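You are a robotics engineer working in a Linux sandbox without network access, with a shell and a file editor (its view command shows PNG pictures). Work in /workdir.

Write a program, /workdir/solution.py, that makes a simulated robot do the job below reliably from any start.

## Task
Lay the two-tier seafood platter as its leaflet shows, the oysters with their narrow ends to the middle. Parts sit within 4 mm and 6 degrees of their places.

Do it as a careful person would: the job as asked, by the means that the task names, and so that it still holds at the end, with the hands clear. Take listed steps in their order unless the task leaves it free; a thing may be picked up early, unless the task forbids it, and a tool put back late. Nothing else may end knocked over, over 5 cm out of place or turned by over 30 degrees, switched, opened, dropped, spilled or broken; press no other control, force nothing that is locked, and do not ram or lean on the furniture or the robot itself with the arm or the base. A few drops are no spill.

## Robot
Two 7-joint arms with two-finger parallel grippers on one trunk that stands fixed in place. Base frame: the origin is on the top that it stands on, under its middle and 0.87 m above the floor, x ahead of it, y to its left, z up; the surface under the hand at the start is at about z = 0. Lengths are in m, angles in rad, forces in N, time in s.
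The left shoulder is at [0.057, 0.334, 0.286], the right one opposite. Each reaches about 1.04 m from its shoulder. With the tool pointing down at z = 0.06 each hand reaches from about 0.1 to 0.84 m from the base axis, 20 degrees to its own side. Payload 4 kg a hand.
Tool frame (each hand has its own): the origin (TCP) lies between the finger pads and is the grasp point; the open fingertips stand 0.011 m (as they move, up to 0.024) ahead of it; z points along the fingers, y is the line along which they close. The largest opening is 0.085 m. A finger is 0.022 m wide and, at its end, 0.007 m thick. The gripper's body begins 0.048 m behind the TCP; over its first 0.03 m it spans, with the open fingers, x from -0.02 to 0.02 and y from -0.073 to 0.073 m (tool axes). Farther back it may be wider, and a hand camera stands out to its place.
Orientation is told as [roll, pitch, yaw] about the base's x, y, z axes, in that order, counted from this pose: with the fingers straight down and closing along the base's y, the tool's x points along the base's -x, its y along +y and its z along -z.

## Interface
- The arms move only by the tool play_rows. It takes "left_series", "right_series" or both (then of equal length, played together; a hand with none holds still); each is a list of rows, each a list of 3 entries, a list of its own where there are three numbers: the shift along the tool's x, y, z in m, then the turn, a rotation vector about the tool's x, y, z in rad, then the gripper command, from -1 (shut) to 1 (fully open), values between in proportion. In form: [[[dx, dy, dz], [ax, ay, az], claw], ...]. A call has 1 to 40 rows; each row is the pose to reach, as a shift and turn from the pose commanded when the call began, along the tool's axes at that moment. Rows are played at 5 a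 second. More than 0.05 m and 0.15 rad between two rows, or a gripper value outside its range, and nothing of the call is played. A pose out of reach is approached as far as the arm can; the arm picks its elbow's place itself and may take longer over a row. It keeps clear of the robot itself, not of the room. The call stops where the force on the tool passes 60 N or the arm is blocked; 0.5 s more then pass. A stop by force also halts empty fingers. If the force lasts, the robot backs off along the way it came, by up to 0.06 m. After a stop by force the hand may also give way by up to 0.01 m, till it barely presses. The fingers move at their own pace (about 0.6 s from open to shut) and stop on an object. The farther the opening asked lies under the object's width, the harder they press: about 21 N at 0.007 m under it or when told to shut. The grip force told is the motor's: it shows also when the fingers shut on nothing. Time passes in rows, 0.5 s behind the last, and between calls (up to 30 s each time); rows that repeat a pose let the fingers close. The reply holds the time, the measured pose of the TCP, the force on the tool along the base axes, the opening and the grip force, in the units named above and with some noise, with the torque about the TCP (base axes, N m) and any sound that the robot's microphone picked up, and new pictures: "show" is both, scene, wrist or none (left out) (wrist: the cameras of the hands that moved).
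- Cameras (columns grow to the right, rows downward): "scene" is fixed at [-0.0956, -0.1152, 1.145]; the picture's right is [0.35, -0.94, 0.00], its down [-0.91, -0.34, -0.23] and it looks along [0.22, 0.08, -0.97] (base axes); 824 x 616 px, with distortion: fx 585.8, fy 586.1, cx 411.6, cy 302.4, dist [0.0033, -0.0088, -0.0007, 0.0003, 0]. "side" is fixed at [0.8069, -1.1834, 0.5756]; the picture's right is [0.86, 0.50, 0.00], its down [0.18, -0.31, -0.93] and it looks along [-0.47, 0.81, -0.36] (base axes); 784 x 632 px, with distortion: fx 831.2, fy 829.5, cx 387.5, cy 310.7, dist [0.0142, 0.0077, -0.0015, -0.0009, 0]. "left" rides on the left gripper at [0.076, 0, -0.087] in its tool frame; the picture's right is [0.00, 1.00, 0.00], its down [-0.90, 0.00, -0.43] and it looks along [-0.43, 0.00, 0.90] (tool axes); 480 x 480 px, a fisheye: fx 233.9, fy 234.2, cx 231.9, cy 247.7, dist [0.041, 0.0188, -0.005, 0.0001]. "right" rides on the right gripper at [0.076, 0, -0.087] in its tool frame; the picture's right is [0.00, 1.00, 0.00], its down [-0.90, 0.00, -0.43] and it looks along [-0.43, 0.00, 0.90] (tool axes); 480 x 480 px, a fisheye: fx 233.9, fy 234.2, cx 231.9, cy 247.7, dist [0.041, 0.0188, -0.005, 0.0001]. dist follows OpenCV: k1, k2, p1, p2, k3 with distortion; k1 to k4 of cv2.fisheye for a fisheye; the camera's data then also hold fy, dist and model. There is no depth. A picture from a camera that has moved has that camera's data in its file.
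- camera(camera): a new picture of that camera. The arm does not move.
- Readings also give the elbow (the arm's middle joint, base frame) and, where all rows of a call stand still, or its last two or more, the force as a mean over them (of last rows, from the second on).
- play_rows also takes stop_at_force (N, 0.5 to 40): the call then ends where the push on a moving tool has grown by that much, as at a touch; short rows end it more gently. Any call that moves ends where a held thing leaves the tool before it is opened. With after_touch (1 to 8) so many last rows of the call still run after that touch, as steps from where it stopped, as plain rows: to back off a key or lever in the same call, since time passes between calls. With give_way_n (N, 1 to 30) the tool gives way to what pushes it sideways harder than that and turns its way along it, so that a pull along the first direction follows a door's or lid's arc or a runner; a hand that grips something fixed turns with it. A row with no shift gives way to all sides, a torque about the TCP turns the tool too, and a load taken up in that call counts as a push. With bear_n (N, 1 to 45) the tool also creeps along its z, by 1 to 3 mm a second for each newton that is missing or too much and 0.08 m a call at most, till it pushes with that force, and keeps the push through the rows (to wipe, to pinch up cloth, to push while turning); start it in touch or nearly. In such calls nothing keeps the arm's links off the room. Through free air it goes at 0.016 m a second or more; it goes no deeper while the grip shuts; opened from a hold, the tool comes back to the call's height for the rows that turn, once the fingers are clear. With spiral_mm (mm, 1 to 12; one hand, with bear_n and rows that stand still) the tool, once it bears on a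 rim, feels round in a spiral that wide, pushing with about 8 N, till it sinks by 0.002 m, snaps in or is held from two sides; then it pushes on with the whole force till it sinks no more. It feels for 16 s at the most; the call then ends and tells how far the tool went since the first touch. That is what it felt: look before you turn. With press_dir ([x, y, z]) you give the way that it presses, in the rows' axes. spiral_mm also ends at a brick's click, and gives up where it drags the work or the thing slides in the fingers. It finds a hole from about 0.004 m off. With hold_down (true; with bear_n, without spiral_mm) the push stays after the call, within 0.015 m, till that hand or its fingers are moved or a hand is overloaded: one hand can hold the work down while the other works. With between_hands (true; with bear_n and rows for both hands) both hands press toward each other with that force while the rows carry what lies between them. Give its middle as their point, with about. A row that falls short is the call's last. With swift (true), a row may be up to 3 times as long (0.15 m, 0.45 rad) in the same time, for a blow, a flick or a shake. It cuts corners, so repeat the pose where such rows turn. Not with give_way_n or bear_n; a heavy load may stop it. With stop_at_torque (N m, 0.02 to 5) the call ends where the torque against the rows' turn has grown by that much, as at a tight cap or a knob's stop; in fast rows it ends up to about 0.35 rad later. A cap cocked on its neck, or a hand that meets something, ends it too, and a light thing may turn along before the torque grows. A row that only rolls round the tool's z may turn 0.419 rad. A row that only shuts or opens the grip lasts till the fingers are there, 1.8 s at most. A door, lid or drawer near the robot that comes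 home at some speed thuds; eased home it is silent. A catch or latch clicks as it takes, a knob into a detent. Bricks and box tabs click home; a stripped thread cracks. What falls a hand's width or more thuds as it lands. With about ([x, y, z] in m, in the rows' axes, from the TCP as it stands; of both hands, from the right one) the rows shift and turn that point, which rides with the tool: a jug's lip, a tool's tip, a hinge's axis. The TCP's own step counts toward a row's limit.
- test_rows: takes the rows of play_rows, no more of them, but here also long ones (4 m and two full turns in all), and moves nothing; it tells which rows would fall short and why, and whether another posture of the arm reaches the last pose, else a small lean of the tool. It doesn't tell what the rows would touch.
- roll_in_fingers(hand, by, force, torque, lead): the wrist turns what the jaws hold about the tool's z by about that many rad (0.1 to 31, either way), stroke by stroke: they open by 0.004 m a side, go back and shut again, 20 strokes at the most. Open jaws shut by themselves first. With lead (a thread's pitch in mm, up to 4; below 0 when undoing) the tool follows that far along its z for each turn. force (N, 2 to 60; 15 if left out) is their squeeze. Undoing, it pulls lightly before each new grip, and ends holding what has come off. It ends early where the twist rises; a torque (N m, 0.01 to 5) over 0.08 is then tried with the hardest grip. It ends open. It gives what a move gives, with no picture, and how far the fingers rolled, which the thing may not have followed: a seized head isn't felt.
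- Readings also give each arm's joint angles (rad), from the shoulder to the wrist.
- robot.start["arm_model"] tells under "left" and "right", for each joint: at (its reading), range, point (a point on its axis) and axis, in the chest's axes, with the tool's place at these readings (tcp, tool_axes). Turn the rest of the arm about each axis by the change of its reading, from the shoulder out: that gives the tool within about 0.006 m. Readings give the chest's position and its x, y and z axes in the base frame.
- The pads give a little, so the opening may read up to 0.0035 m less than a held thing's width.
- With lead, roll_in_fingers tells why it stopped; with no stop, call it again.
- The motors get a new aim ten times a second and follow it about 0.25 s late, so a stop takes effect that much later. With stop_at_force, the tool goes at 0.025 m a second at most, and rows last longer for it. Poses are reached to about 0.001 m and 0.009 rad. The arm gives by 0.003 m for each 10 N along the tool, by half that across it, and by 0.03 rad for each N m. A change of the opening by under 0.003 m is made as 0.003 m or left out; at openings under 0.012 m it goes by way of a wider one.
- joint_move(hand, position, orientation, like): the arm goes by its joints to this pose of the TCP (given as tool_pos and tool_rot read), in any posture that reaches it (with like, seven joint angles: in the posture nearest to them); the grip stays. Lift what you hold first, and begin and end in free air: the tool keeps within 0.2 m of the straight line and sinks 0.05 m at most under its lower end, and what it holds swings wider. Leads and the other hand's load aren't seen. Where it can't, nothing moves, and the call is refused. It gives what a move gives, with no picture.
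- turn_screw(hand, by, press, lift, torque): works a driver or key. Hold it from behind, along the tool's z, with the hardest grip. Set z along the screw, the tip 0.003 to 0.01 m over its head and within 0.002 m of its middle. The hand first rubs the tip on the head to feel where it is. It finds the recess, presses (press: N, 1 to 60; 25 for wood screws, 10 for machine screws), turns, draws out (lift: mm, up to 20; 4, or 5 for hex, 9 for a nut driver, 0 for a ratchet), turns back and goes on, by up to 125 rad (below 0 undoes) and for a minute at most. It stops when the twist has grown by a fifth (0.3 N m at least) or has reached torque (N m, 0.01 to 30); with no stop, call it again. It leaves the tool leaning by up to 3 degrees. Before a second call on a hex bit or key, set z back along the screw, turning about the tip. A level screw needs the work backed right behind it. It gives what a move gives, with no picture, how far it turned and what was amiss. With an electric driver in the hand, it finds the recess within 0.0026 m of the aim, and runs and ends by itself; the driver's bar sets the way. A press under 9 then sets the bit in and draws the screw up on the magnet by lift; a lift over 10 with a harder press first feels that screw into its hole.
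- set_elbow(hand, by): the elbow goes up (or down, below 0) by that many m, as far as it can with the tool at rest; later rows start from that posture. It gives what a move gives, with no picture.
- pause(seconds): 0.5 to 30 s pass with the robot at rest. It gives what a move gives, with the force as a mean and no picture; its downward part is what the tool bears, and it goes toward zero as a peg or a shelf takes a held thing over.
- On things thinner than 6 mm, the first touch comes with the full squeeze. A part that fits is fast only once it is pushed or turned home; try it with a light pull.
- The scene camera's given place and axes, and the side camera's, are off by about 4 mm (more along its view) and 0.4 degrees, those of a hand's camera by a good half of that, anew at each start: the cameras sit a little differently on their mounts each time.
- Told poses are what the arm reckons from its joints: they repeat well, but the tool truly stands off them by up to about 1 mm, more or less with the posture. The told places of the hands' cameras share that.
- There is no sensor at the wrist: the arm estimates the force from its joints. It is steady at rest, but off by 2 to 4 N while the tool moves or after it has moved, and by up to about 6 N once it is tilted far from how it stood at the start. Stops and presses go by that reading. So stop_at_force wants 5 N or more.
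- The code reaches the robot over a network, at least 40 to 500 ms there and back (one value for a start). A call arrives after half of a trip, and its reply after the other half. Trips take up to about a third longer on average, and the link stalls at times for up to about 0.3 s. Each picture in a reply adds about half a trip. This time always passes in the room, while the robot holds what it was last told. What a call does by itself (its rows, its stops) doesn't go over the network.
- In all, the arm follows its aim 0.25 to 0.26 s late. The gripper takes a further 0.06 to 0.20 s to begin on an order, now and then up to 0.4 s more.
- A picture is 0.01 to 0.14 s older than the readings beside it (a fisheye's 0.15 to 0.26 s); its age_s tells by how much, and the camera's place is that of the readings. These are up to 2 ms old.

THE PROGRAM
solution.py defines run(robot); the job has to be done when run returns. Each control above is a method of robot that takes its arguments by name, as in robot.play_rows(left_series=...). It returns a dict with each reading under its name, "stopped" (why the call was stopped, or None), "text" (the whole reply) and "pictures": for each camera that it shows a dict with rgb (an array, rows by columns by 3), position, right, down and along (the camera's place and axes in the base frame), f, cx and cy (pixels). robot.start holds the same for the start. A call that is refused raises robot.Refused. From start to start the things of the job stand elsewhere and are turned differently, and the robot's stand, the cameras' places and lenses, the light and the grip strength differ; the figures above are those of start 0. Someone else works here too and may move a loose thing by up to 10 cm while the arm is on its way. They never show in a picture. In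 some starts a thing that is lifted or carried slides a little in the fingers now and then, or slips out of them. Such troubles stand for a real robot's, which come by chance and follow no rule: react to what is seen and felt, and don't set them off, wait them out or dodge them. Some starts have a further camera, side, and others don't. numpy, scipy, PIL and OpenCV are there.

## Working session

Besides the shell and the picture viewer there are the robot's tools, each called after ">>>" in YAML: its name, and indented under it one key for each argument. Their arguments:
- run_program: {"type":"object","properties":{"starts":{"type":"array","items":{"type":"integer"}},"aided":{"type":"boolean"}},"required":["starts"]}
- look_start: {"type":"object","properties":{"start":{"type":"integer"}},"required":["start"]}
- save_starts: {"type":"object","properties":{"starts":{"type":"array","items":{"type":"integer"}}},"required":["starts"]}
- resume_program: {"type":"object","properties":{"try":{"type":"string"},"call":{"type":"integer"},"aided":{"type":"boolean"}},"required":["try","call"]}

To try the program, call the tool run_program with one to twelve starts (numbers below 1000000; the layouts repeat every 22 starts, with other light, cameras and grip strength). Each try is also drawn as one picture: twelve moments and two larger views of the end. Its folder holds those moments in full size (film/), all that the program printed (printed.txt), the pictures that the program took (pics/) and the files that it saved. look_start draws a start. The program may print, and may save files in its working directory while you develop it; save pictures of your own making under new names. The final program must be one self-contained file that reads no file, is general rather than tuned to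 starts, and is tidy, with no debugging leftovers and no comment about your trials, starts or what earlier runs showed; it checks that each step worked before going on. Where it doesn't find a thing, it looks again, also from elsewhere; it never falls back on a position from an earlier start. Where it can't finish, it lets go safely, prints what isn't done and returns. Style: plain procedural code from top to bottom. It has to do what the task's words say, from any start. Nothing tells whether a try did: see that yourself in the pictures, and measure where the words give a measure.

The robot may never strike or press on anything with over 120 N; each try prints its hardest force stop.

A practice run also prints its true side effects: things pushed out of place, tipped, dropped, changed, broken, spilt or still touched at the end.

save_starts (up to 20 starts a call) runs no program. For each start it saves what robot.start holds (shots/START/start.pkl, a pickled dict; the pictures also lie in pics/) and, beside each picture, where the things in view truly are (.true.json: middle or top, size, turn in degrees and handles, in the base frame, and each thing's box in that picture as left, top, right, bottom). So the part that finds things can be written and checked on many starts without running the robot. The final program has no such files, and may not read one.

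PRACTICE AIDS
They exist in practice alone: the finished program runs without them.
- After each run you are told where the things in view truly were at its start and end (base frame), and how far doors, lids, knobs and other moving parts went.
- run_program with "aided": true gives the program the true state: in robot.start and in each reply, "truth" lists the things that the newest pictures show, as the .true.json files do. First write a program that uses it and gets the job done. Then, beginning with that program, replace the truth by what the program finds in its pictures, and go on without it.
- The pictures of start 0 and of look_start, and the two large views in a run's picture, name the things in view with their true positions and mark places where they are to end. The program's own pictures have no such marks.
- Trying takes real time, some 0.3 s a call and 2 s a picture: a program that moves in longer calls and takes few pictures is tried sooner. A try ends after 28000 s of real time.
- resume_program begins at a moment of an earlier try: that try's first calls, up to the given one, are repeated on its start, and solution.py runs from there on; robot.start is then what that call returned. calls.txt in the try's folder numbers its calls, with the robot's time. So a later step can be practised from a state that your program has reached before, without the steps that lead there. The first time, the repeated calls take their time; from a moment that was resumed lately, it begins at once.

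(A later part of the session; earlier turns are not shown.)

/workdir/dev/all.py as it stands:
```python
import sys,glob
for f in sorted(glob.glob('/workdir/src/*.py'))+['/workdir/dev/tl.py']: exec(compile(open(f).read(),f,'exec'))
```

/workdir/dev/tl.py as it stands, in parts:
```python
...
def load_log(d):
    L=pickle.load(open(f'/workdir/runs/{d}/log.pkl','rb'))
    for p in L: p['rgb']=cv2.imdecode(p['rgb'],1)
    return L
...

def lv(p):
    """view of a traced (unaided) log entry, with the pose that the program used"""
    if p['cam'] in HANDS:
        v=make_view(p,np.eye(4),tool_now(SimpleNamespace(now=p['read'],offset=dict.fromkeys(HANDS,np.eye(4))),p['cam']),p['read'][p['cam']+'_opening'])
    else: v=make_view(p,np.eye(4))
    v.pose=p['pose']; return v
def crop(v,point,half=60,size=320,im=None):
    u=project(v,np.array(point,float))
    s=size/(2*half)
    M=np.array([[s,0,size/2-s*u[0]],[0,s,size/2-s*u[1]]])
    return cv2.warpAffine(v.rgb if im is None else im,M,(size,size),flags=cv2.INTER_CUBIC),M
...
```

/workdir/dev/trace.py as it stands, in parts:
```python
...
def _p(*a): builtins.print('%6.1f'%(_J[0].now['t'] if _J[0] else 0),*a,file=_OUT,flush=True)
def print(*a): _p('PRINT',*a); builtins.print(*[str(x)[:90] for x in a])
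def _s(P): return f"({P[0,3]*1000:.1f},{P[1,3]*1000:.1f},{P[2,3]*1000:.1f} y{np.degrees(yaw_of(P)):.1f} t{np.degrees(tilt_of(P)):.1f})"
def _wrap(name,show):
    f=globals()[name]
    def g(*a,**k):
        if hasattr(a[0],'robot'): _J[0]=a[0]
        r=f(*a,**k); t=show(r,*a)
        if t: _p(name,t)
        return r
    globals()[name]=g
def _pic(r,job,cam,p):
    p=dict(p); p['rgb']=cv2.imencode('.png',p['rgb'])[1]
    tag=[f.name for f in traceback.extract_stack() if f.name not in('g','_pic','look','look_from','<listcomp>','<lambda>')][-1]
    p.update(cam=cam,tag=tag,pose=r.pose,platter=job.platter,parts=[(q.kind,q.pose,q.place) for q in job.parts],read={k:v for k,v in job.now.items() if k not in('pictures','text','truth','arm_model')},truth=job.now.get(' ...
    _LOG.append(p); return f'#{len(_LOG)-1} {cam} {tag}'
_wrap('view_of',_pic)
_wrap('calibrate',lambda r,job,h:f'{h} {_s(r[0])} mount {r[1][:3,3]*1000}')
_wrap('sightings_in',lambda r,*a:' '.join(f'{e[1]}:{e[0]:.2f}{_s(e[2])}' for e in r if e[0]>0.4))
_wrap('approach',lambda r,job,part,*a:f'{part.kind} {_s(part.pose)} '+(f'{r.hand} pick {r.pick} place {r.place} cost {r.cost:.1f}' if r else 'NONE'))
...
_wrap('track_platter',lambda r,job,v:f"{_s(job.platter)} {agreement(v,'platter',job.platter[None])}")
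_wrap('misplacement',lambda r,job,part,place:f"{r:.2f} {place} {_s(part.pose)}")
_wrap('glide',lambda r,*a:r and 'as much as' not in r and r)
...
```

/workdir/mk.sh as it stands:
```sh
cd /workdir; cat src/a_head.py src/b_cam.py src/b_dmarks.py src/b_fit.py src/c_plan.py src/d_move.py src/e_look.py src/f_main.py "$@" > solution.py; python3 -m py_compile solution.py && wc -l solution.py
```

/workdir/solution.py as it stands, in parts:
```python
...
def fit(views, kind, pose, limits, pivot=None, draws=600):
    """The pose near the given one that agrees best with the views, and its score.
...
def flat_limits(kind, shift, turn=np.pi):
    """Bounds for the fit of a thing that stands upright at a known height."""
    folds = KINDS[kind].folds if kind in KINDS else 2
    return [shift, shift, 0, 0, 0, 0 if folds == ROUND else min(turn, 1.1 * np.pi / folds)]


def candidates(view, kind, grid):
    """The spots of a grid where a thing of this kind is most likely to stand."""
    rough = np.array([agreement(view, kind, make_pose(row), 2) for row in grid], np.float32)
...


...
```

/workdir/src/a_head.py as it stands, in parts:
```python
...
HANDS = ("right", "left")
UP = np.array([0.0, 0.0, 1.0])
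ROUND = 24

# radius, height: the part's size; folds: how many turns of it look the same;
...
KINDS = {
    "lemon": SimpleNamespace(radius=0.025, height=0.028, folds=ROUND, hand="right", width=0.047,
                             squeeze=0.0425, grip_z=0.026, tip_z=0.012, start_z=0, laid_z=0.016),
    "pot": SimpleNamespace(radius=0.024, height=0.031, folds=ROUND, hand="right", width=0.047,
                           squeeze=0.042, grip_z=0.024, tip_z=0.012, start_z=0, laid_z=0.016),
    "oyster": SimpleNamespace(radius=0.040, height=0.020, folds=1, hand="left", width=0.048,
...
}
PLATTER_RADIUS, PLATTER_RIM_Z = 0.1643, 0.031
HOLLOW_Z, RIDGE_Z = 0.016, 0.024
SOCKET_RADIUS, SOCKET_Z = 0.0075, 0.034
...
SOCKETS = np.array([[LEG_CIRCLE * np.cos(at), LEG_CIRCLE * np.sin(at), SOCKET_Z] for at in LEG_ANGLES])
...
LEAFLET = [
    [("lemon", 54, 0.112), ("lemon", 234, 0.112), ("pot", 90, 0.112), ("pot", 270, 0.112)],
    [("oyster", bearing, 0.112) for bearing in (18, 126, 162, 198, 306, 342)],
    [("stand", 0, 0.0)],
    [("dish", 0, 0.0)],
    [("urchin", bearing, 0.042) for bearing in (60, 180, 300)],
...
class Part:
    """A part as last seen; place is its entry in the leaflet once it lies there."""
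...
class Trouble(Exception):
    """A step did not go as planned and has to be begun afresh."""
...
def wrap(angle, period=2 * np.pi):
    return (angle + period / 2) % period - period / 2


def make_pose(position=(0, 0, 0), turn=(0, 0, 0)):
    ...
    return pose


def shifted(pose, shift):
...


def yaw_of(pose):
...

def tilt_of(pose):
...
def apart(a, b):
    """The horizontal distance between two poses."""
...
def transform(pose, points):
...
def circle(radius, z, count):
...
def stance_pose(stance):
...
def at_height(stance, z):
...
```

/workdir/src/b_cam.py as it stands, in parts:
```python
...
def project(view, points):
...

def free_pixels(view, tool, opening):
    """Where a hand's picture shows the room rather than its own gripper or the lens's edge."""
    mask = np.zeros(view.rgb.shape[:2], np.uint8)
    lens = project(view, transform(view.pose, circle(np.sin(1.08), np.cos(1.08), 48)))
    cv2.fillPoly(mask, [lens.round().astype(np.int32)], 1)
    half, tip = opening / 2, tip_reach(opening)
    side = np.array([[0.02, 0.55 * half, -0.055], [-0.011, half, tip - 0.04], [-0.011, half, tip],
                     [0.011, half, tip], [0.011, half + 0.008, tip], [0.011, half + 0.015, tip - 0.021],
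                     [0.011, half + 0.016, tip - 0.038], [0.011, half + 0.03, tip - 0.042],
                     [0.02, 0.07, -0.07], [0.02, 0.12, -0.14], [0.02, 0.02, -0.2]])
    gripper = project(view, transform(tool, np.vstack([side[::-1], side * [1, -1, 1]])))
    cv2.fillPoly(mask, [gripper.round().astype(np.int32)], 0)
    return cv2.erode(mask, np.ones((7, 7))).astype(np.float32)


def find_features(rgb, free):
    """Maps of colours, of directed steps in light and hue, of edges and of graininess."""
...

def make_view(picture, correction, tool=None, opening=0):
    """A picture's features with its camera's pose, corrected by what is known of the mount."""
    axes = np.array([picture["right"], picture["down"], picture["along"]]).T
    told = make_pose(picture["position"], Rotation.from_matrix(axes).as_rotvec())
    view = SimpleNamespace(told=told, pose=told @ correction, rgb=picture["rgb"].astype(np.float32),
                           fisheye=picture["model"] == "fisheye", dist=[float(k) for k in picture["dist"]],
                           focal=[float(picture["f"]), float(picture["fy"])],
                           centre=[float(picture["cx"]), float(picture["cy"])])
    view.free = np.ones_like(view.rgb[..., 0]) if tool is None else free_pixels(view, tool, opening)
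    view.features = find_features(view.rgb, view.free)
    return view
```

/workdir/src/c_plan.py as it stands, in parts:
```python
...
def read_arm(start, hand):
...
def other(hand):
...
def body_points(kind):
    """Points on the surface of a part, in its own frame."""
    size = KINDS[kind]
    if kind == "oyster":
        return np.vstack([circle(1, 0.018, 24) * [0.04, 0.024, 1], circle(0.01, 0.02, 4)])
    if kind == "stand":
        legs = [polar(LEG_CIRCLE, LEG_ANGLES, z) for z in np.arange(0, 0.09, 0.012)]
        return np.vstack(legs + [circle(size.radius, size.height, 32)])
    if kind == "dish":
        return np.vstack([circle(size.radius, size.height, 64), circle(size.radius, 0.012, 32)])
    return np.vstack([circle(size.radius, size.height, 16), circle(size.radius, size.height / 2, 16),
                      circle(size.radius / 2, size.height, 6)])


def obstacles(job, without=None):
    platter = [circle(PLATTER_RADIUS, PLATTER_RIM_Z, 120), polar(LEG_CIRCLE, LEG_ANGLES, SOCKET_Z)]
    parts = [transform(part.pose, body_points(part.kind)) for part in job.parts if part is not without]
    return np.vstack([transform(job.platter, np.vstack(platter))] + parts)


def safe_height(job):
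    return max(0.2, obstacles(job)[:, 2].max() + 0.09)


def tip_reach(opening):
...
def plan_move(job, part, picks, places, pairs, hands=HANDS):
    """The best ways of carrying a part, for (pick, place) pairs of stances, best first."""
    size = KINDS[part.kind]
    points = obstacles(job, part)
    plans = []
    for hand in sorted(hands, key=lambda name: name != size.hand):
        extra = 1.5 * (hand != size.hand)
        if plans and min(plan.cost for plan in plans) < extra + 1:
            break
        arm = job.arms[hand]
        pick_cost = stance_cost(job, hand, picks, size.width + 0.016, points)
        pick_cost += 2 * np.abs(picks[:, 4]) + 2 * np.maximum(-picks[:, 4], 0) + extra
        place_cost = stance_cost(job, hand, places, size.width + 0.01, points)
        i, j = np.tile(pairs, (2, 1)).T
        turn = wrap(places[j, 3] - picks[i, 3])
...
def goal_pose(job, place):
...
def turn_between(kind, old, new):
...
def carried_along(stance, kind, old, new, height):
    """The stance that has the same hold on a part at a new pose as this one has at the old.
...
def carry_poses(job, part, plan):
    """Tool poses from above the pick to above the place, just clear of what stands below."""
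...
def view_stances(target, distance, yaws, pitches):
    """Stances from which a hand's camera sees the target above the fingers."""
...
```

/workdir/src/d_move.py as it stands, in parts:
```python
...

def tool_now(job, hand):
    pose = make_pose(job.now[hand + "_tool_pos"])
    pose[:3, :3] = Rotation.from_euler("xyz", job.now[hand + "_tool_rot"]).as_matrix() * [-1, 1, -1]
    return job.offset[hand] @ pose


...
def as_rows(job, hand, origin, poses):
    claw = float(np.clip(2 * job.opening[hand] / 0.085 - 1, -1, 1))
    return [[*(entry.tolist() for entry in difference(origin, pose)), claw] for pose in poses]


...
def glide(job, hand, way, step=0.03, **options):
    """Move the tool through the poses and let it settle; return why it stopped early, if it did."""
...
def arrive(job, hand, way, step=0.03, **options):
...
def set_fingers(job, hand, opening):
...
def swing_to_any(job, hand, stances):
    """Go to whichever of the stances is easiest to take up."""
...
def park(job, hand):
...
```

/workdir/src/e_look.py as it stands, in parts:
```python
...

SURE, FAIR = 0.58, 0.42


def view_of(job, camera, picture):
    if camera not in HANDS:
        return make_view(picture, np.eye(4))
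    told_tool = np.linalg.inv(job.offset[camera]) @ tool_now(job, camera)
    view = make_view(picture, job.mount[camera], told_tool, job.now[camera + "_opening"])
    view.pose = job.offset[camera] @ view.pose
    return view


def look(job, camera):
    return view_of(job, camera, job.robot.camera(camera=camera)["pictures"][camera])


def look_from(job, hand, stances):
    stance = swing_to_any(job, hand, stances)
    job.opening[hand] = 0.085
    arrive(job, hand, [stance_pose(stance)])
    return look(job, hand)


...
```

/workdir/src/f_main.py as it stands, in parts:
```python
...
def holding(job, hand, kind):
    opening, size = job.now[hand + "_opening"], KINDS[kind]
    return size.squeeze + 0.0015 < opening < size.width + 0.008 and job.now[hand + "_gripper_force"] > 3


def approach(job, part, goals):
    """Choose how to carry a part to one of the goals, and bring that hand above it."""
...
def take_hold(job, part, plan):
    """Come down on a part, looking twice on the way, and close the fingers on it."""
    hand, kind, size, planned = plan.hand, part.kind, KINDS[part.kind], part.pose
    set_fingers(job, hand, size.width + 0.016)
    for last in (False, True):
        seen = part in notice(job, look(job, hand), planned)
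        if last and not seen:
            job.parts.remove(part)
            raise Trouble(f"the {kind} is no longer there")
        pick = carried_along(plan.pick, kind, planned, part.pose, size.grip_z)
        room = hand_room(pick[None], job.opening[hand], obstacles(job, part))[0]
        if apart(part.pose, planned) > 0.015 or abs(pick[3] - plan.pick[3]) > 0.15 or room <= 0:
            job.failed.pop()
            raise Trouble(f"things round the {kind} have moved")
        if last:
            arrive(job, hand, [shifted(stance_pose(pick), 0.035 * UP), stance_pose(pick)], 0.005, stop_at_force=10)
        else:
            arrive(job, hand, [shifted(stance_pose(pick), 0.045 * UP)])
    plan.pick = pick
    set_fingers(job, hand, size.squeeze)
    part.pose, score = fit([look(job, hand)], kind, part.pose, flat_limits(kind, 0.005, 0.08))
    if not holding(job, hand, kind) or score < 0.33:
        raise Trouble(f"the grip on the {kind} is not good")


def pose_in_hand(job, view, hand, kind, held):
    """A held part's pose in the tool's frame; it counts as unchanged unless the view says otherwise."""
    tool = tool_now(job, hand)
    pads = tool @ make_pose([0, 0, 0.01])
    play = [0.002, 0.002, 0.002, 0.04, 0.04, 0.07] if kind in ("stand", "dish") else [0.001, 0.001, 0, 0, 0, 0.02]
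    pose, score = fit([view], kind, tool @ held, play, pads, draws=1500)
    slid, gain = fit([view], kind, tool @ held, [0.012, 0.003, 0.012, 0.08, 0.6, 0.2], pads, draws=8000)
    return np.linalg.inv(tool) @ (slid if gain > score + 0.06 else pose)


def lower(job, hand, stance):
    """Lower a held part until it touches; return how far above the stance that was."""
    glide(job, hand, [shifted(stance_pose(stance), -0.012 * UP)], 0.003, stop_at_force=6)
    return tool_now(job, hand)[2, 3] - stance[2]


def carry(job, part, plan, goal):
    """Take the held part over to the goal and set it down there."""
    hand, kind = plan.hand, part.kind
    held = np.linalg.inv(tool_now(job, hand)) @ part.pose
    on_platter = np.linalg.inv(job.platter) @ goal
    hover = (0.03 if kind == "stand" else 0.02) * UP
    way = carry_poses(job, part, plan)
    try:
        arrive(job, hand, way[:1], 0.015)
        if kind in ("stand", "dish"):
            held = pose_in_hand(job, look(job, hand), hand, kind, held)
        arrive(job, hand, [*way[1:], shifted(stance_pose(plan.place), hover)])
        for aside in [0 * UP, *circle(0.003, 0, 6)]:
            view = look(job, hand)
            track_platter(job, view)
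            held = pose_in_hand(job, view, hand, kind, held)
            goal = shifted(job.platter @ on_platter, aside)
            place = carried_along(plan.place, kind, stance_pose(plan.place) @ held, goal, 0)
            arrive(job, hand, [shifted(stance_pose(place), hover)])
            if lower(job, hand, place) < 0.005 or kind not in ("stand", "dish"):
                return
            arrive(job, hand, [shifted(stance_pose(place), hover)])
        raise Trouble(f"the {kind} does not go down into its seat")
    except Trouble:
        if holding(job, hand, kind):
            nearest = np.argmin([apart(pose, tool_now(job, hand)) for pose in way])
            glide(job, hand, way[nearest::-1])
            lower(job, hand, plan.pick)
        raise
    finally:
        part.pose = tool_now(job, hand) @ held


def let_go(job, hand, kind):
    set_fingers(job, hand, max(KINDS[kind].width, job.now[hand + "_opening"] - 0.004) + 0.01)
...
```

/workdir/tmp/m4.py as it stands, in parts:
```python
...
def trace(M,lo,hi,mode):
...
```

View /workdir/tmp/a.png

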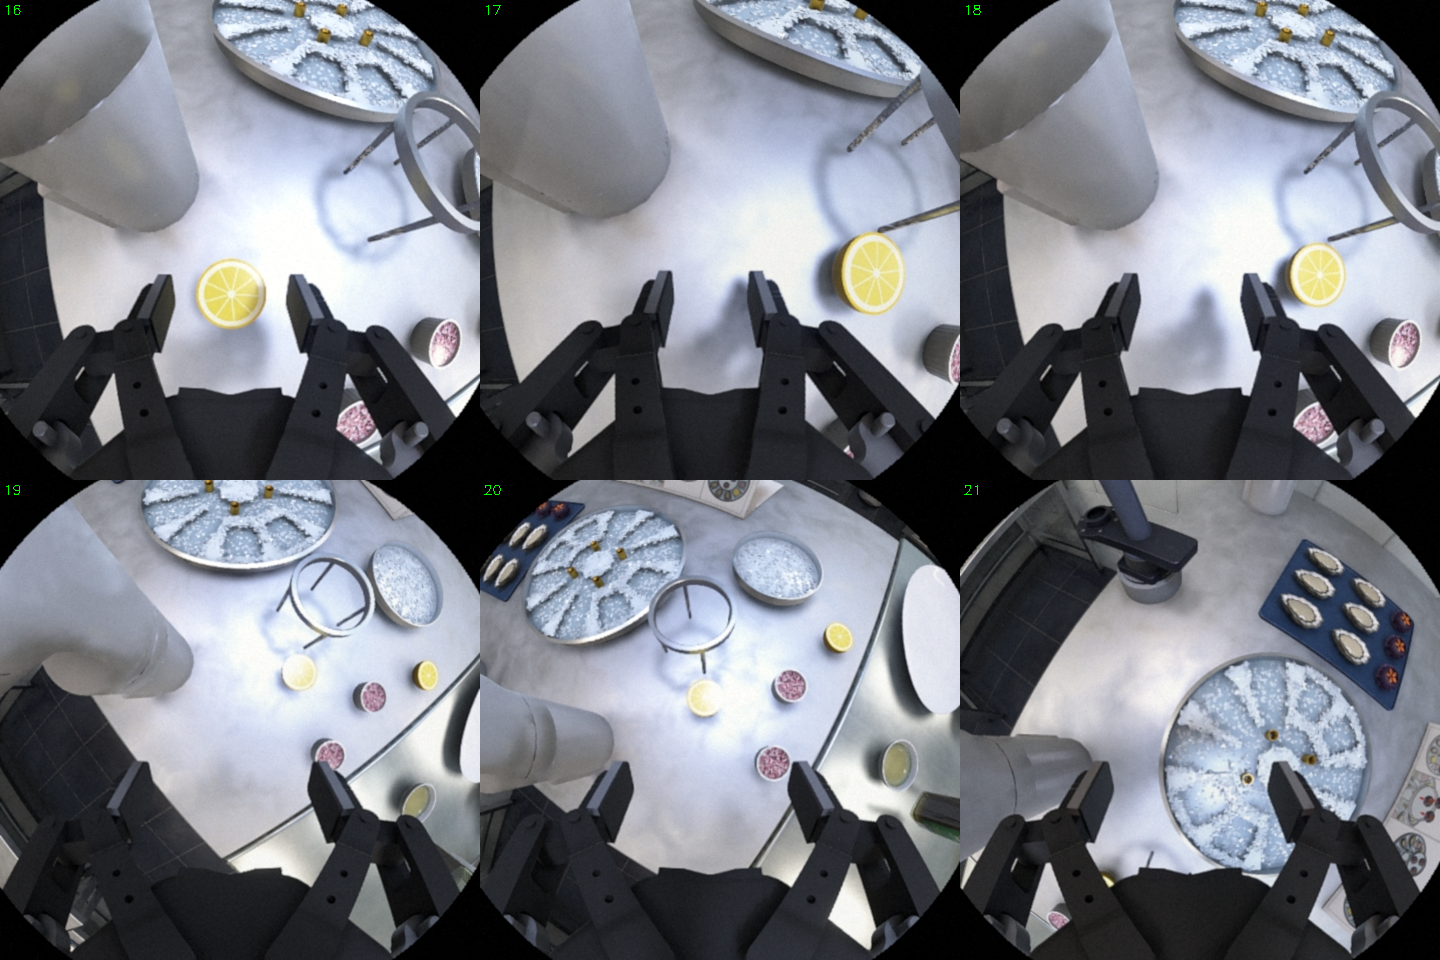

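```bash
cd /workdir && cp -r src tmp/src_v1 && python3 - <<'EOF'
import re
def sub(f,a,b):
    s=open(f).read(); assert s.count(a)==1,(f,a,s.count(a)); open(f,'w').write(s.replace(a,b))
def cut(f,a,b,new):
    s=open(f).read(); i=s.index(a); j=s.index(b,i) if b else len(s); open(f,'w').write(s[:i]+new+s[j:])
open('dev/ed.py','w').write('''def sub(f,a,b):
    s=open(f).read(); assert s.count(a)==1,(f,a,s.count(a)); open(f,'w').write(s.replace(a,b))
def cut(f,a,b,new):
    s=open(f).read(); i=s.index(a); j=s.index(b,i) if b else len(s); open(f,'w').write(s[:i]+new+s[j:])
''')
cut('src/b_cam.py','def make_view',None,'''def camera_pose(picture):
    axes = np.array([picture["right"], picture["down"], picture["along"]]).T
    return make_pose(picture["position"], Rotation.from_matrix(axes).as_rotvec())


def make_view(picture, pose, tool=None, opening=0):
    """A picture's features together with its camera's pose and lens."""
    view = SimpleNamespace(pose=pose, tool=tool, rgb=picture["rgb"].astype(np.float32),
                           fisheye=picture["model"] == "fisheye", dist=[float(k) for k in picture["dist"]],
                           focal=[float(picture["f"]), float(picture["fy"])],
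                           centre=[float(picture["cx"]), float(picture["cy"])])
    view.free = np.ones_like(view.rgb[..., 0]) if tool is None else free_pixels(view, opening)
    view.features = find_features(view.rgb, view.free)
    return view


''')
sub('src/b_cam.py','def free_pixels(view, tool, opening)','def free_pixels(view, opening)')
sub('src/b_cam.py','transform(tool, np.vstack','transform(view.tool, np.vstack')
sub('src/d_move.py','''def tool_now(job, hand):
    pose = make_pose(job.now[hand + "_tool_pos"])
    pose[:3, :3] = Rotation.from_euler("xyz", job.now[hand + "_tool_rot"]).as_matrix() * [-1, 1, -1]
    return job.offset[hand] @ pose
''','''def tool_now(job, hand):
    pose = make_pose(job.now[hand + "_tool_pos"])
    pose[:3, :3] = Rotation.from_euler("xyz", job.now[hand + "_tool_rot"]).as_matrix() * [-1, 1, -1]
    return pose
''')
sub('src/c_plan.py','''        return np.vstack([circle(size.radius, size.height, 64), circle(size.radius, 0.012, 32)])''',
'''        return np.vstack([circle(size.radius, size.height, 64), circle(size.radius, 0.012, 32),
                          circle(0.055, 0.005, 24), circle(0.025, 0.005, 12)])''')
cut('src/c_plan.py','def obstacles','def safe_height','''def obstacles(job, without=None):
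    """Points on the platter and the parts; the space under the upper tier counts as filled."""
    platter = [circle(PLATTER_RADIUS, PLATTER_RIM_Z, 120), SOCKETS]
    parts = [transform(part.pose, body_points(part.kind)) for part in job.parts if part is not without]
    points = np.vstack([transform(job.platter, np.vstack(platter))] + parts)
    high = points[points[:, 2] > 0.125][::2]
    return np.vstack([points] + [at_height(high, z) for z in np.arange(0.04, 0.11, 0.02)])


''')
sub('src/c_plan.py','''    points = obstacles(job, part)
    span =''','''    points = obstacles(job, part)
    if np.all(np.abs(plan.place - plan.pick) < [0.012, 0.012, 0.012, 0.25, 0.25]):
        points = points[points[:, 2] < part.pose[2, 3] + 0.022]
    span =''')

f='src/e_look.py'
cut(f,'def view_of','def look(','''def view_of(job, camera, picture):
    if camera not in HANDS:
        return make_view(picture, camera_pose(picture))
    tool = tool_now(job, camera)
    return make_view(picture, tool @ job.mount[camera], tool, job.now[camera + "_opening"])


''')
cut(f,'def look_from',None,'''def look_down(job, hand, x, y, yaws=np.arange(-3, 3, 0.4), pitches=(0.15, 0.3, 0.5)):
    """A hand's view of a spot on the counter from high above."""
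    park(job, other(hand))
    stance = swing_to_any(job, hand, view_stances([x, y, 0.03], 0.32, yaws, pitches))
    job.opening[hand] = WIDE_OPEN
    arrive(job, hand, [stance_pose(stance)])
    return look(job, hand)


def views_of_counter(job, near=None):
    """Views from ever more places, beginning with those near a pose."""
    x, y = job.platter[:2, 3]
    posts = [("right", 0.17, -0.15), ("right", 0.2, -0.47), ("right", 0.47, y - 0.33), ("right", x, y - 0.1),
             ("left", 0.17, 0.12), ("left", 0.42, y + 0.33), ("left", 0.2, y + 0.4), ("left", x, y + 0.1)]
    if near is not None:
        posts.sort(key=lambda post: np.hypot(*(post[1:] - near[:2, 3])))
        posts.insert(0, (posts[0][0], *near[:2, 3]))
    for hand in HANDS:
        park(job, hand)
    for camera in ("scene", *HANDS):
        yield look(job, camera)
    for post in posts:
        try:
            yield look_down(job, *post)
        except Trouble as trouble:
            print(f"No view from there: {trouble}")


def spot_grid(low, high, step):
    return np.stack(np.meshgrid(np.arange(low[0], high[0], step), np.arange(low[1], high[1], step), 0), -1)[:, :, 0]


# ------------------------------------------------------ finding the platter

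def find_platter(job, views):
    """Search the views for the platter; tell whether one of them shows it."""
    grid = spot_grid((0.15, -0.45), (0.65, 0.45), 0.005)
    found = [fit([view], "platter", spot, flat_limits("platter", 0.02), draws=4000)
             for view in views for spot in candidates(view, "platter", grid)]
    pose, score = max(found, key=lambda entry: entry[1], default=(None, 0))
    if score > PLATTER_SURE:
        job.platter = make_pose(pose[:3, 3], wrap(yaw_of(pose), np.pi) * UP)
    return score > PLATTER_SURE


def track_platter(job, view):
    """Follow small shifts of the platter; tell whether the view shows it where it was."""
    pose, score = fit([view], "platter", job.platter, flat_limits("platter", 0.005, 0.015))
    shown = score > PLATTER_SURE and apart(pose, job.platter) < 0.004 and apart(pose, view.pose) < 0.2
    if shown:
        job.platter = pose
    return shown


def sight_sockets(job, hand):
    """The pixels of the platter's sockets, from two sides and from two heights."""
    middle = job.platter[:3, 3] + SOCKET_Z * UP
    bearing = np.angle((middle - job.arms[hand].shoulder) @ [1, 1j, 0])
    sightings = []
    for yaw in (bearing - np.pi / 2, bearing + np.pi / 2):
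        far = swing_to_any(job, hand, view_stances(middle, 0.28, yaw + np.array([0, 0.2, -0.2]), [0.25]))
        for stance in (far, view_stances(middle, 0.16, [far[3]], [far[4]])[0]):
            arrive(job, hand, [stance_pose(stance)])
            view = look(job, hand)
            find_platter(job, [view])
            for socket in SOCKETS:
                pose, score = fit([view], "socket", job.platter @ make_pose(socket), [0.003, 0.003, 0, 0, 0, 0])
                if score > 0.5:
                    sightings.append((view, socket, project(view, pose[:3, 3])))
    return sightings


def calibrate(job, hand):
    """Find just where the platter stands and how a hand's camera sits on its mount."""
    park(job, other(hand))
    sightings = sight_sockets(job, hand)
    spreads = np.repeat([0.05, 0, 0.2, 0.002, 0.003], [2, 1, 1, 3, 3])

    def unpack(shares):
        shift, yaw, mount_shift, mount_turn = np.split(shares * spreads, [3, 4, 7])
        return job.platter @ make_pose(shift, yaw * UP), job.mount[hand] @ make_pose(mount_shift, mount_turn)

    def misses(shares):
        platter, mount = unpack(shares)
        errors = []
        for view, socket, pixel in sightings:
            view.pose = view.tool @ mount
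            errors.extend(project(view, transform(platter, socket)[0]) - pixel)
        return np.r_[errors, 0.4 * shares]

    shares = np.zeros(len(spreads))
    for _ in range(4):
        slopes = np.array([misses(shares + step) - misses(shares) for step in 0.05 * np.eye(len(shares))]) / 0.05
        shares -= np.linalg.lstsq(slopes.T, misses(shares), rcond=None)[0]
    if len(sightings) < 11 or misses(shares).std() > 0.9:
        raise Trouble("the views of the sockets do not agree")
    job.platter, job.mount[hand] = unpack(shares)


def measure_platter(job):
    views = [view_of(job, camera, picture) for camera, picture in job.now["pictures"].items()]
    found = find_platter(job, views)
    for _ in range(4):
        try:
            if found or any(find_platter(job, [view]) for view in views_of_counter(job)):
                for hand in reversed(HANDS):
                    calibrate(job, hand)
                return
        except Trouble as trouble:
            print(f"Looking for the platter again: {trouble}")
        found = False
    raise Trouble("the platter was not found")


# -------------------------------------------------------- finding the parts

def top_of(part):
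    return part.pose[:3] @ [0, 0, KINDS[part.kind].height, 1]


def laid(job, kind):
    return any(part.kind == kind and part.place for part in job.parts)


def missing(job, kind):
    return sum(place[0] == kind for step in LEAFLET for place in step) - sum(part.kind == kind for part in job.parts)


def on_floor(job, kind, spots):
    """The spots at the height at which an upright part would stand there."""
    distance = np.linalg.norm(spots[..., :2] - job.platter[:2, 3], axis=-1)
    raised = kind == "urchin" and laid(job, "dish") or kind == "dish" and laid(job, "stand")
    floors = [KINDS[kind].laid_z if raised else HOLLOW_Z, HOLLOW_Z]
    return at_height(spots, np.select([distance < 0.065, distance < 0.16], floors, KINDS[kind].start_z))


def locate(job, view, kind, pose, shift, turn):
    """A resting part's pose and score: upright on its floor, unless the view clearly says otherwise."""
    upright = make_pose(on_floor(job, kind, pose[:3, 3]), yaw_of(pose) * UP)
    draws = 16000 if kind == "oyster" and turn > 1 else 2400
    upright, score = fit([view], kind, upright, flat_limits(kind, shift, turn), draws=draws)
    if score < 0.3:
        return upright, score
    upright, score = fit([view], kind, upright, flat_limits(kind, 0.003, min(turn, 0.15)))
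    top = top_of(Part(kind, upright))
    sight = make_pose(top, Rotation.align_vectors([view.pose[:3, 3] - top], [UP])[0].as_rotvec())
    leaning, gain = fit([view], kind, upright, [0.005, 0.005, 0.025, 0.5, 0.5, 0.2], sight, draws=2400)
    return (leaning, gain - 0.12) if gain - 0.12 > score else (upright, score)


def sightings_in(job, view, target):
    """What looks like a loose part in a view, best first; round the target only, if there is one."""
    middle = job.platter[:3, 3]
    low, high = np.array([-0.05, middle[1] - 0.56, 0]), np.array([0.7, middle[1] + 0.58, 0])
    found = []
    if target:
        low, high = np.maximum(low, target.pose[:3, 3] - 0.16), np.minimum(high, target.pose[:3, 3] + 0.16)
        pose, score = locate(job, view, target.kind, target.pose, 0.012, 0.02 if on_seat(job, target) else 0.3)
        found.append((max(score, SURE) if score > FAIR else score, Part(target.kind, pose)))
    for kind in KINDS:
        if missing(job, kind) or any(part.kind == kind and not part.place for part in job.parts):
            grid = on_floor(job, kind, spot_grid(low, high, 0.003 if kind in ("stand", "dish") else 0.005))
            for spot in candidates(view, kind, grid):
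                steep = apart(spot, view.pose) < 1.5 * (view.pose[2, 3] - spot[2, 3])
                if steep and (kind in job.handled or apart(spot, job.platter) > PLATTER_RADIUS):
                    pose, score = locate(job, view, kind, spot, 0.016 if kind == "oyster" else 0.007, np.pi)
                    found.append((score - 0.02, Part(kind, pose)))
    return [sighting for score, sighting in sorted(found, key=lambda entry: -entry[0]) if score >= SURE]


def on_seat(job, part):
    return part.kind == "stand" and apart(part.pose, job.platter) < 0.005


def notice(job, view, target=None):
    """Bring the loose parts up to date with a view, and return those that it shows."""
    seen = []
    eye = view.pose[:3, 3]
    for sighting in sightings_in(job, view, target):
        sight = (top_of(sighting) - eye) / np.linalg.norm(top_of(sighting) - eye)
        if any(np.linalg.norm(np.cross(top_of(part) - eye, sight)) < 0.022
               for part in job.parts if part.place or part in seen):
            continue
        unseen = [part for part in job.parts if part.kind == sighting.kind and not part.place and part not in seen]
        part = min(unseen, key=lambda known: apart(known.pose, sighting.pose), default=None)
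        if part and apart(part.pose, sighting.pose) < (0.025 if missing(job, part.kind) else 0.13):
            part.pose = sighting.pose
            seen.append(part)
        elif missing(job, sighting.kind):
            job.parts.append(sighting)
            seen.append(sighting)
    return seen


def survey(job, near=None):
    """Look over the counter, from more and more places, until every part is found."""
    for count, view in enumerate(views_of_counter(job, near)):
        notice(job, view)
        if count >= len(HANDS) and not any(missing(job, kind) for kind in KINDS):
            return


def misplacement(job, part, place):
    """How far a part is from its place, as a share of what the task allows."""
    goal = goal_pose(job, place)
    turn = 0 if part.kind == "stand" else turn_between(part.kind, part.pose, goal)
    return max(apart(part.pose, goal) / 0.004, abs(part.pose[2, 3] - goal[2, 3]) / 0.008,
               abs(turn) / np.radians(6), tilt_of(part.pose) / np.radians(9))


def inspect(job):
    """Look at the platter from both sides; a part that is not in its place counts as loose again."""
    views = []
    for hand, side in zip(HANDS, (-1, 1)):
        x, y = job.platter[:2, 3]
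        views.append(look_down(job, hand, x, y + 0.14 * side, side * np.linspace(1.2, 1.9, 5), [0.35]))
        if not track_platter(job, views[-1]) and not laid(job, "dish"):
            find_platter(job, views[-1:])
    for part in [part for part in job.parts if part.place and not (part.kind == "stand" and laid(job, "dish"))]:
        goal = goal_pose(job, part.place)
        part.pose, score = max((locate(job, view, part.kind, goal, 0.008, 0.02 if on_seat(job, part) else 0.2)
                                for view in views), key=lambda entry: entry[1])
        if score < FAIR:
            job.parts.remove(part)
        elif misplacement(job, part, part.place) > 0.85:
            part.place = None


''')
sub(f,'SURE, FAIR = 0.58, 0.42','''# Scores of agreement that count as a find anywhere, and where a part is expected.
SURE, FAIR = 0.56, 0.42
PLATTER_SURE = 0.68''')
sub('src/a_head.py','ROUND = 24\n','WIDE_OPEN = 0.085\nROUND = 24\n')
sub('src/d_move.py','/ 0.085 -','/ WIDE_OPEN -')

f='src/f_main.py'
sub(f,'size.squeeze + 0.0015','size.squeeze + 0.001')
sub(f,'notice(job, look(job, hand), planned)','notice(job, look(job, hand), part)')
sub(f,'gain > score + 0.06','gain > score + 0.08')
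cut(f,'def lower',None,'''def lower(job, hand, stance):
    """Move a held part above a stance and lower it until it touches; return how far short that was."""
    arrive(job, hand, [stance_pose(at_height(stance, max(tool_now(job, hand)[2, 3], stance[2] + 0.008)))], 0.015)
    glide(job, hand, [shifted(stance_pose(stance), -0.012 * UP)], 0.003, stop_at_force=6)
    return tool_now(job, hand)[2, 3] - stance[2]


def true_up(job, part, hand, stance, goal):
    """Look at a part that is set down but still held, and set it down anew if it is off the goal."""
    pose, score = fit([look(job, hand)], part.kind, goal, flat_limits(part.kind, 0.008, 0.2), draws=2400)
    if score > SURE and max(apart(pose, goal) / 0.0016, abs(turn_between(part.kind, pose, goal)) / 0.04) > 1:
        arrive(job, hand, [shifted(tool_now(job, hand), 0.01 * UP)], 0.01)
        lower(job, hand, carried_along(stance, part.kind, pose, goal, 0))


def carry(job, part, plan, goal):
    """Take the held part over to the goal and set it down there."""
    hand, kind = plan.hand, part.kind
    held = np.linalg.inv(tool_now(job, hand)) @ part.pose
    on_platter = np.linalg.inv(job.platter) @ goal
    way = carry_poses(job, part, plan)
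    job.handled.add(kind)
    try:
        arrive(job, hand, way[:1], 0.015)
        if kind in SEATED:
            held = pose_in_hand(job, look(job, hand), hand, kind, held)
        arrive(job, hand, way[1:])
        for aside in [0 * UP, *circle(0.003, 0, 6)]:
            view = look(job, hand)
            track_platter(job, view)
            held = pose_in_hand(job, view, hand, kind, held)
            goal = shifted(job.platter @ on_platter, aside)
            place = carried_along(plan.place, kind, stance_pose(plan.place) @ held, goal, 0)
            short = lower(job, hand, place)
            if not holding(job, hand, kind):
                raise Trouble(f"the {kind} has slipped out")
            if kind not in SEATED:
                return true_up(job, part, hand, place, goal)
            if short < 0.005:
                return
            arrive(job, hand, [shifted(tool_now(job, hand), 0.015 * UP)], 0.01)
        raise Trouble(f"the {kind} does not go down into its seat")
    except Trouble:
        if holding(job, hand, kind):
            nearest = np.argmin([apart(pose, tool_now(job, hand)) for pose in way])
            glide(job, hand, way[nearest::-1])
            lower(job, hand, plan.pick)
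        raise
    finally:
        part.pose = tool_now(job, hand) @ held


def let_go(job, hand, kind):
    set_fingers(job, hand, max(KINDS[kind].width, job.now[hand + "_opening"] - 0.004) + 0.01)
    glide(job, hand, [shifted(tool_now(job, hand), 0.045 * UP)], 0.012)


def move_part(job, part, plan, goal):
    """Pick a part up, put it down at the goal and see where it has come to rest."""
    try:
        take_hold(job, part, plan)
        carry(job, part, plan, goal)
    finally:
        if job.opening[plan.hand] == KINDS[part.kind].squeeze:
            let_go(job, plan.hand, part.kind)
            view = look(job, plan.hand)
            track_platter(job, view)
            if part not in notice(job, view, part):
                job.parts.remove(part)


# ----------------------------------------------------------------- the job

def lay_one(job, places):
    """Lay one part in one of the free places of a step."""
    loose = [part for part in job.parts if not part.place and part.kind in [place[0] for place in places]]
    if not loose:
        survey(job)
        return
    loose.sort(key=lambda part: (apart(part.pose, job.platter) > PLATTER_RADIUS,
                                 apart(part.pose, make_pose(job.arms[KINDS[part.kind].hand].shoulder))))
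    for part in loose:
        fitting = [place for place in places if place[0] == part.kind]
        fitting = [place for place in fitting if apart(goal_pose(job, place), part.pose) < 0.02] or fitting
        plan = approach(job, part, [goal_pose(job, place) for place in fitting])
        if plan:
            break
    else:
        raise Trouble("no part of this step can be reached")
    place = fitting[plan.goal]
    try:
        move_part(job, part, plan, goal_pose(job, place))
    finally:
        if part not in job.parts:
            survey(job, part.pose)
    job.tries[place] = job.tries.get(place, 0) + 1
    if part not in job.parts or misplacement(job, part, place) > min(0.45 + 0.12 * job.tries[place], 0.85):
        raise Trouble(f"the {part.kind} is not in its place yet")
    part.place = place
    job.failed.clear()


def free_places(job):
    """The places that are still empty, step by step."""
    steps = [[place for place in step if place not in [part.place for part in job.parts]] for step in LEAFLET]
    return [step for step in steps if step]


def lay_platter(job):
    measure_platter(job)
    survey(job)
    checked = True
    for _ in range(60):
        steps = free_places(job)
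        try:
            if not checked:
                inspect(job)
                checked = True
            elif not steps:
                return
            else:
                lay_one(job, steps[0])
                checked = len(free_places(job)) == len(steps)
        except Trouble as trouble:
            print(f"Trying again: {trouble}")
            checked = False
    raise Trouble("too many attempts")


def run(robot):
    job = SimpleNamespace(robot=robot, now=robot.start, platter=make_pose([0.36, 0, 0]), parts=[],
                          handled=set(), failed=[], tries={}, opening=dict.fromkeys(HANDS, WIDE_OPEN),
                          arms={hand: read_arm(robot.start, hand) for hand in HANDS})
    job.mount = {hand: np.linalg.inv(tool_now(job, hand)) @ camera_pose(robot.start["pictures"][hand])
                 for hand in HANDS}
    try:
        lay_platter(job)
    except Trouble as trouble:
        print(f"Stopping: {trouble}")
    for hand in HANDS:
        park(job, hand)
    left = [place[0] for step in free_places(job) for place in step]
    print("Not laid: " + ", ".join(left) if left else "The platter is laid.")
''')
f='dev/trace.py'
sub(f,"""_wrap('calibrate',lambda r,job,h:f'{h} {_s(r[0])} mount {r[1][:3,3]*1000}')""","""_wrap('calibrate',lambda r,job,h:f'{h} {_s(job.platter)} mount {job.mount[h][:3,3]*1000}')""")
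sub(f,"""_wrap('sightings_in',lambda r,*a:' '.join(f'{e[1]}:{e[0]:.2f}{_s(e[2])}' for e in r if e[0]>0.4))""",
"""_F=[]
_wrap('locate',lambda r,job,v,k,P,sh,tu:_F.append(f"{'*' if tu<1 else ''}{k}:{r[1]:.2f}{_s(r[0])}") if r[1]>0.4 or tu<1 else None)
def _flush(*a):
    t=' '.join(_F); _F.clear(); return t or '-'
_wrap('notice',_flush); _wrap('inspect',_flush)""")
sub(f,"'look_from',","'look_down','views_of_counter',")
sub(f,"""_wrap('misplacement',lambda r,job,part,place:f"{r:.2f} {place} {_s(part.pose)}")""","""_wrap('misplacement',lambda r,job,part,place:(r>0.45 or not part.place) and f"{r:.2f} {'insp ' if part.place else ''}{place} {_s(part.pose)}")""")
sub(f,"builtins.print(*[str(x)[:90] for x in a])","builtins.print('%.0f'%_J[0].now['t'],*[str(x).replace('Trying again: ','')[:90] for x in a])")
cut('dev/tl.py','def lv(p)','def crop','''def tool(p): return tool_now(SimpleNamespace(now=p['read']),p['cam'])
def lv(p):
    if p['cam'] in HANDS: return make_view(p,p['pose'],tool(p),p['read'][p['cam']+'_opening'])
    return make_view(p,p['pose'])
''')
sub('src/a_head.py','PLATTER_RADIUS, PLATTER_RIM_Z =','SEATED = ("stand", "dish")\nPLATTER_RADIUS, PLATTER_RIM_Z =')
EOF
sh mk.sh dev/trace.py; python3 -m pyflakes solution.py 2>&1 | head; ls runs/009_start0/film runs/009_start0/pics | grep -v "_left\|_right" | head -30
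cat > tmp/t2.py <<'EOF'
exec(open('/workdir/dev/all.py').read())
L=load_log('009_start1')
for i in (65,67,68,70,103,104,105,107):
    p=L[i]; job=SimpleNamespace(platter=p['platter'],parts=[Part(*q) for q in p['parts']],handled=set(KINDS) if i>100 else {'oyster'})
    v=lv(p); t=min((q for q in job.parts if not q.place),key=lambda q:apart(q.pose,tool(p))); t0=time.time()
    print(i,[(q.kind,q.pose[:3,3],round(np.degrees(yaw_of(q.pose)))) for q in notice(job,v,t)],time.time()-t0)
EOF
python3 tmp/t2.py
```

```text
1292 solution.py
python3.13: No module named pyflakes
runs/009_start0/film:
00_0s.png
01_42s.png
02_74s.png
03_103s.png
04_131s.png
05_171s.png
06_237s.png
07_296s.png
08_381s.png
09_473s.png
10_592s.png
11_731s.png

runs/009_start0/pics:
000_scene.json
000_scene.png
000_side.json
000_side.png
037_scene.json
037_scene.png
65 [('oyster', array([0.313, 0.16 , 0.016]), 128)] 3.019479990005493
67 [('oyster', array([0.313, 0.161, 0.016]), 128)] 2.6984481811523438
68 [('oyster', array([0.312, 0.16 , 0.016]), 128)] 2.554560661315918
70 [('oyster', array([0.313, 0.16 , 0.016]), 128)] 2.7585065364837646
103 [('urchin', array([0.339, 0.066, 0.124]), 55)] 0.551344633102417
104 [('urchin', array([0.339, 0.066, 0.124]), -18)] 0.5477149486541748
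105 [('urchin', array([0.338, 0.067, 0.124]), -17)] 0.7257411479949951
107 [('urchin', array([0.336, 0.067, 0.124]), -20)] 0.7314755916595459
```

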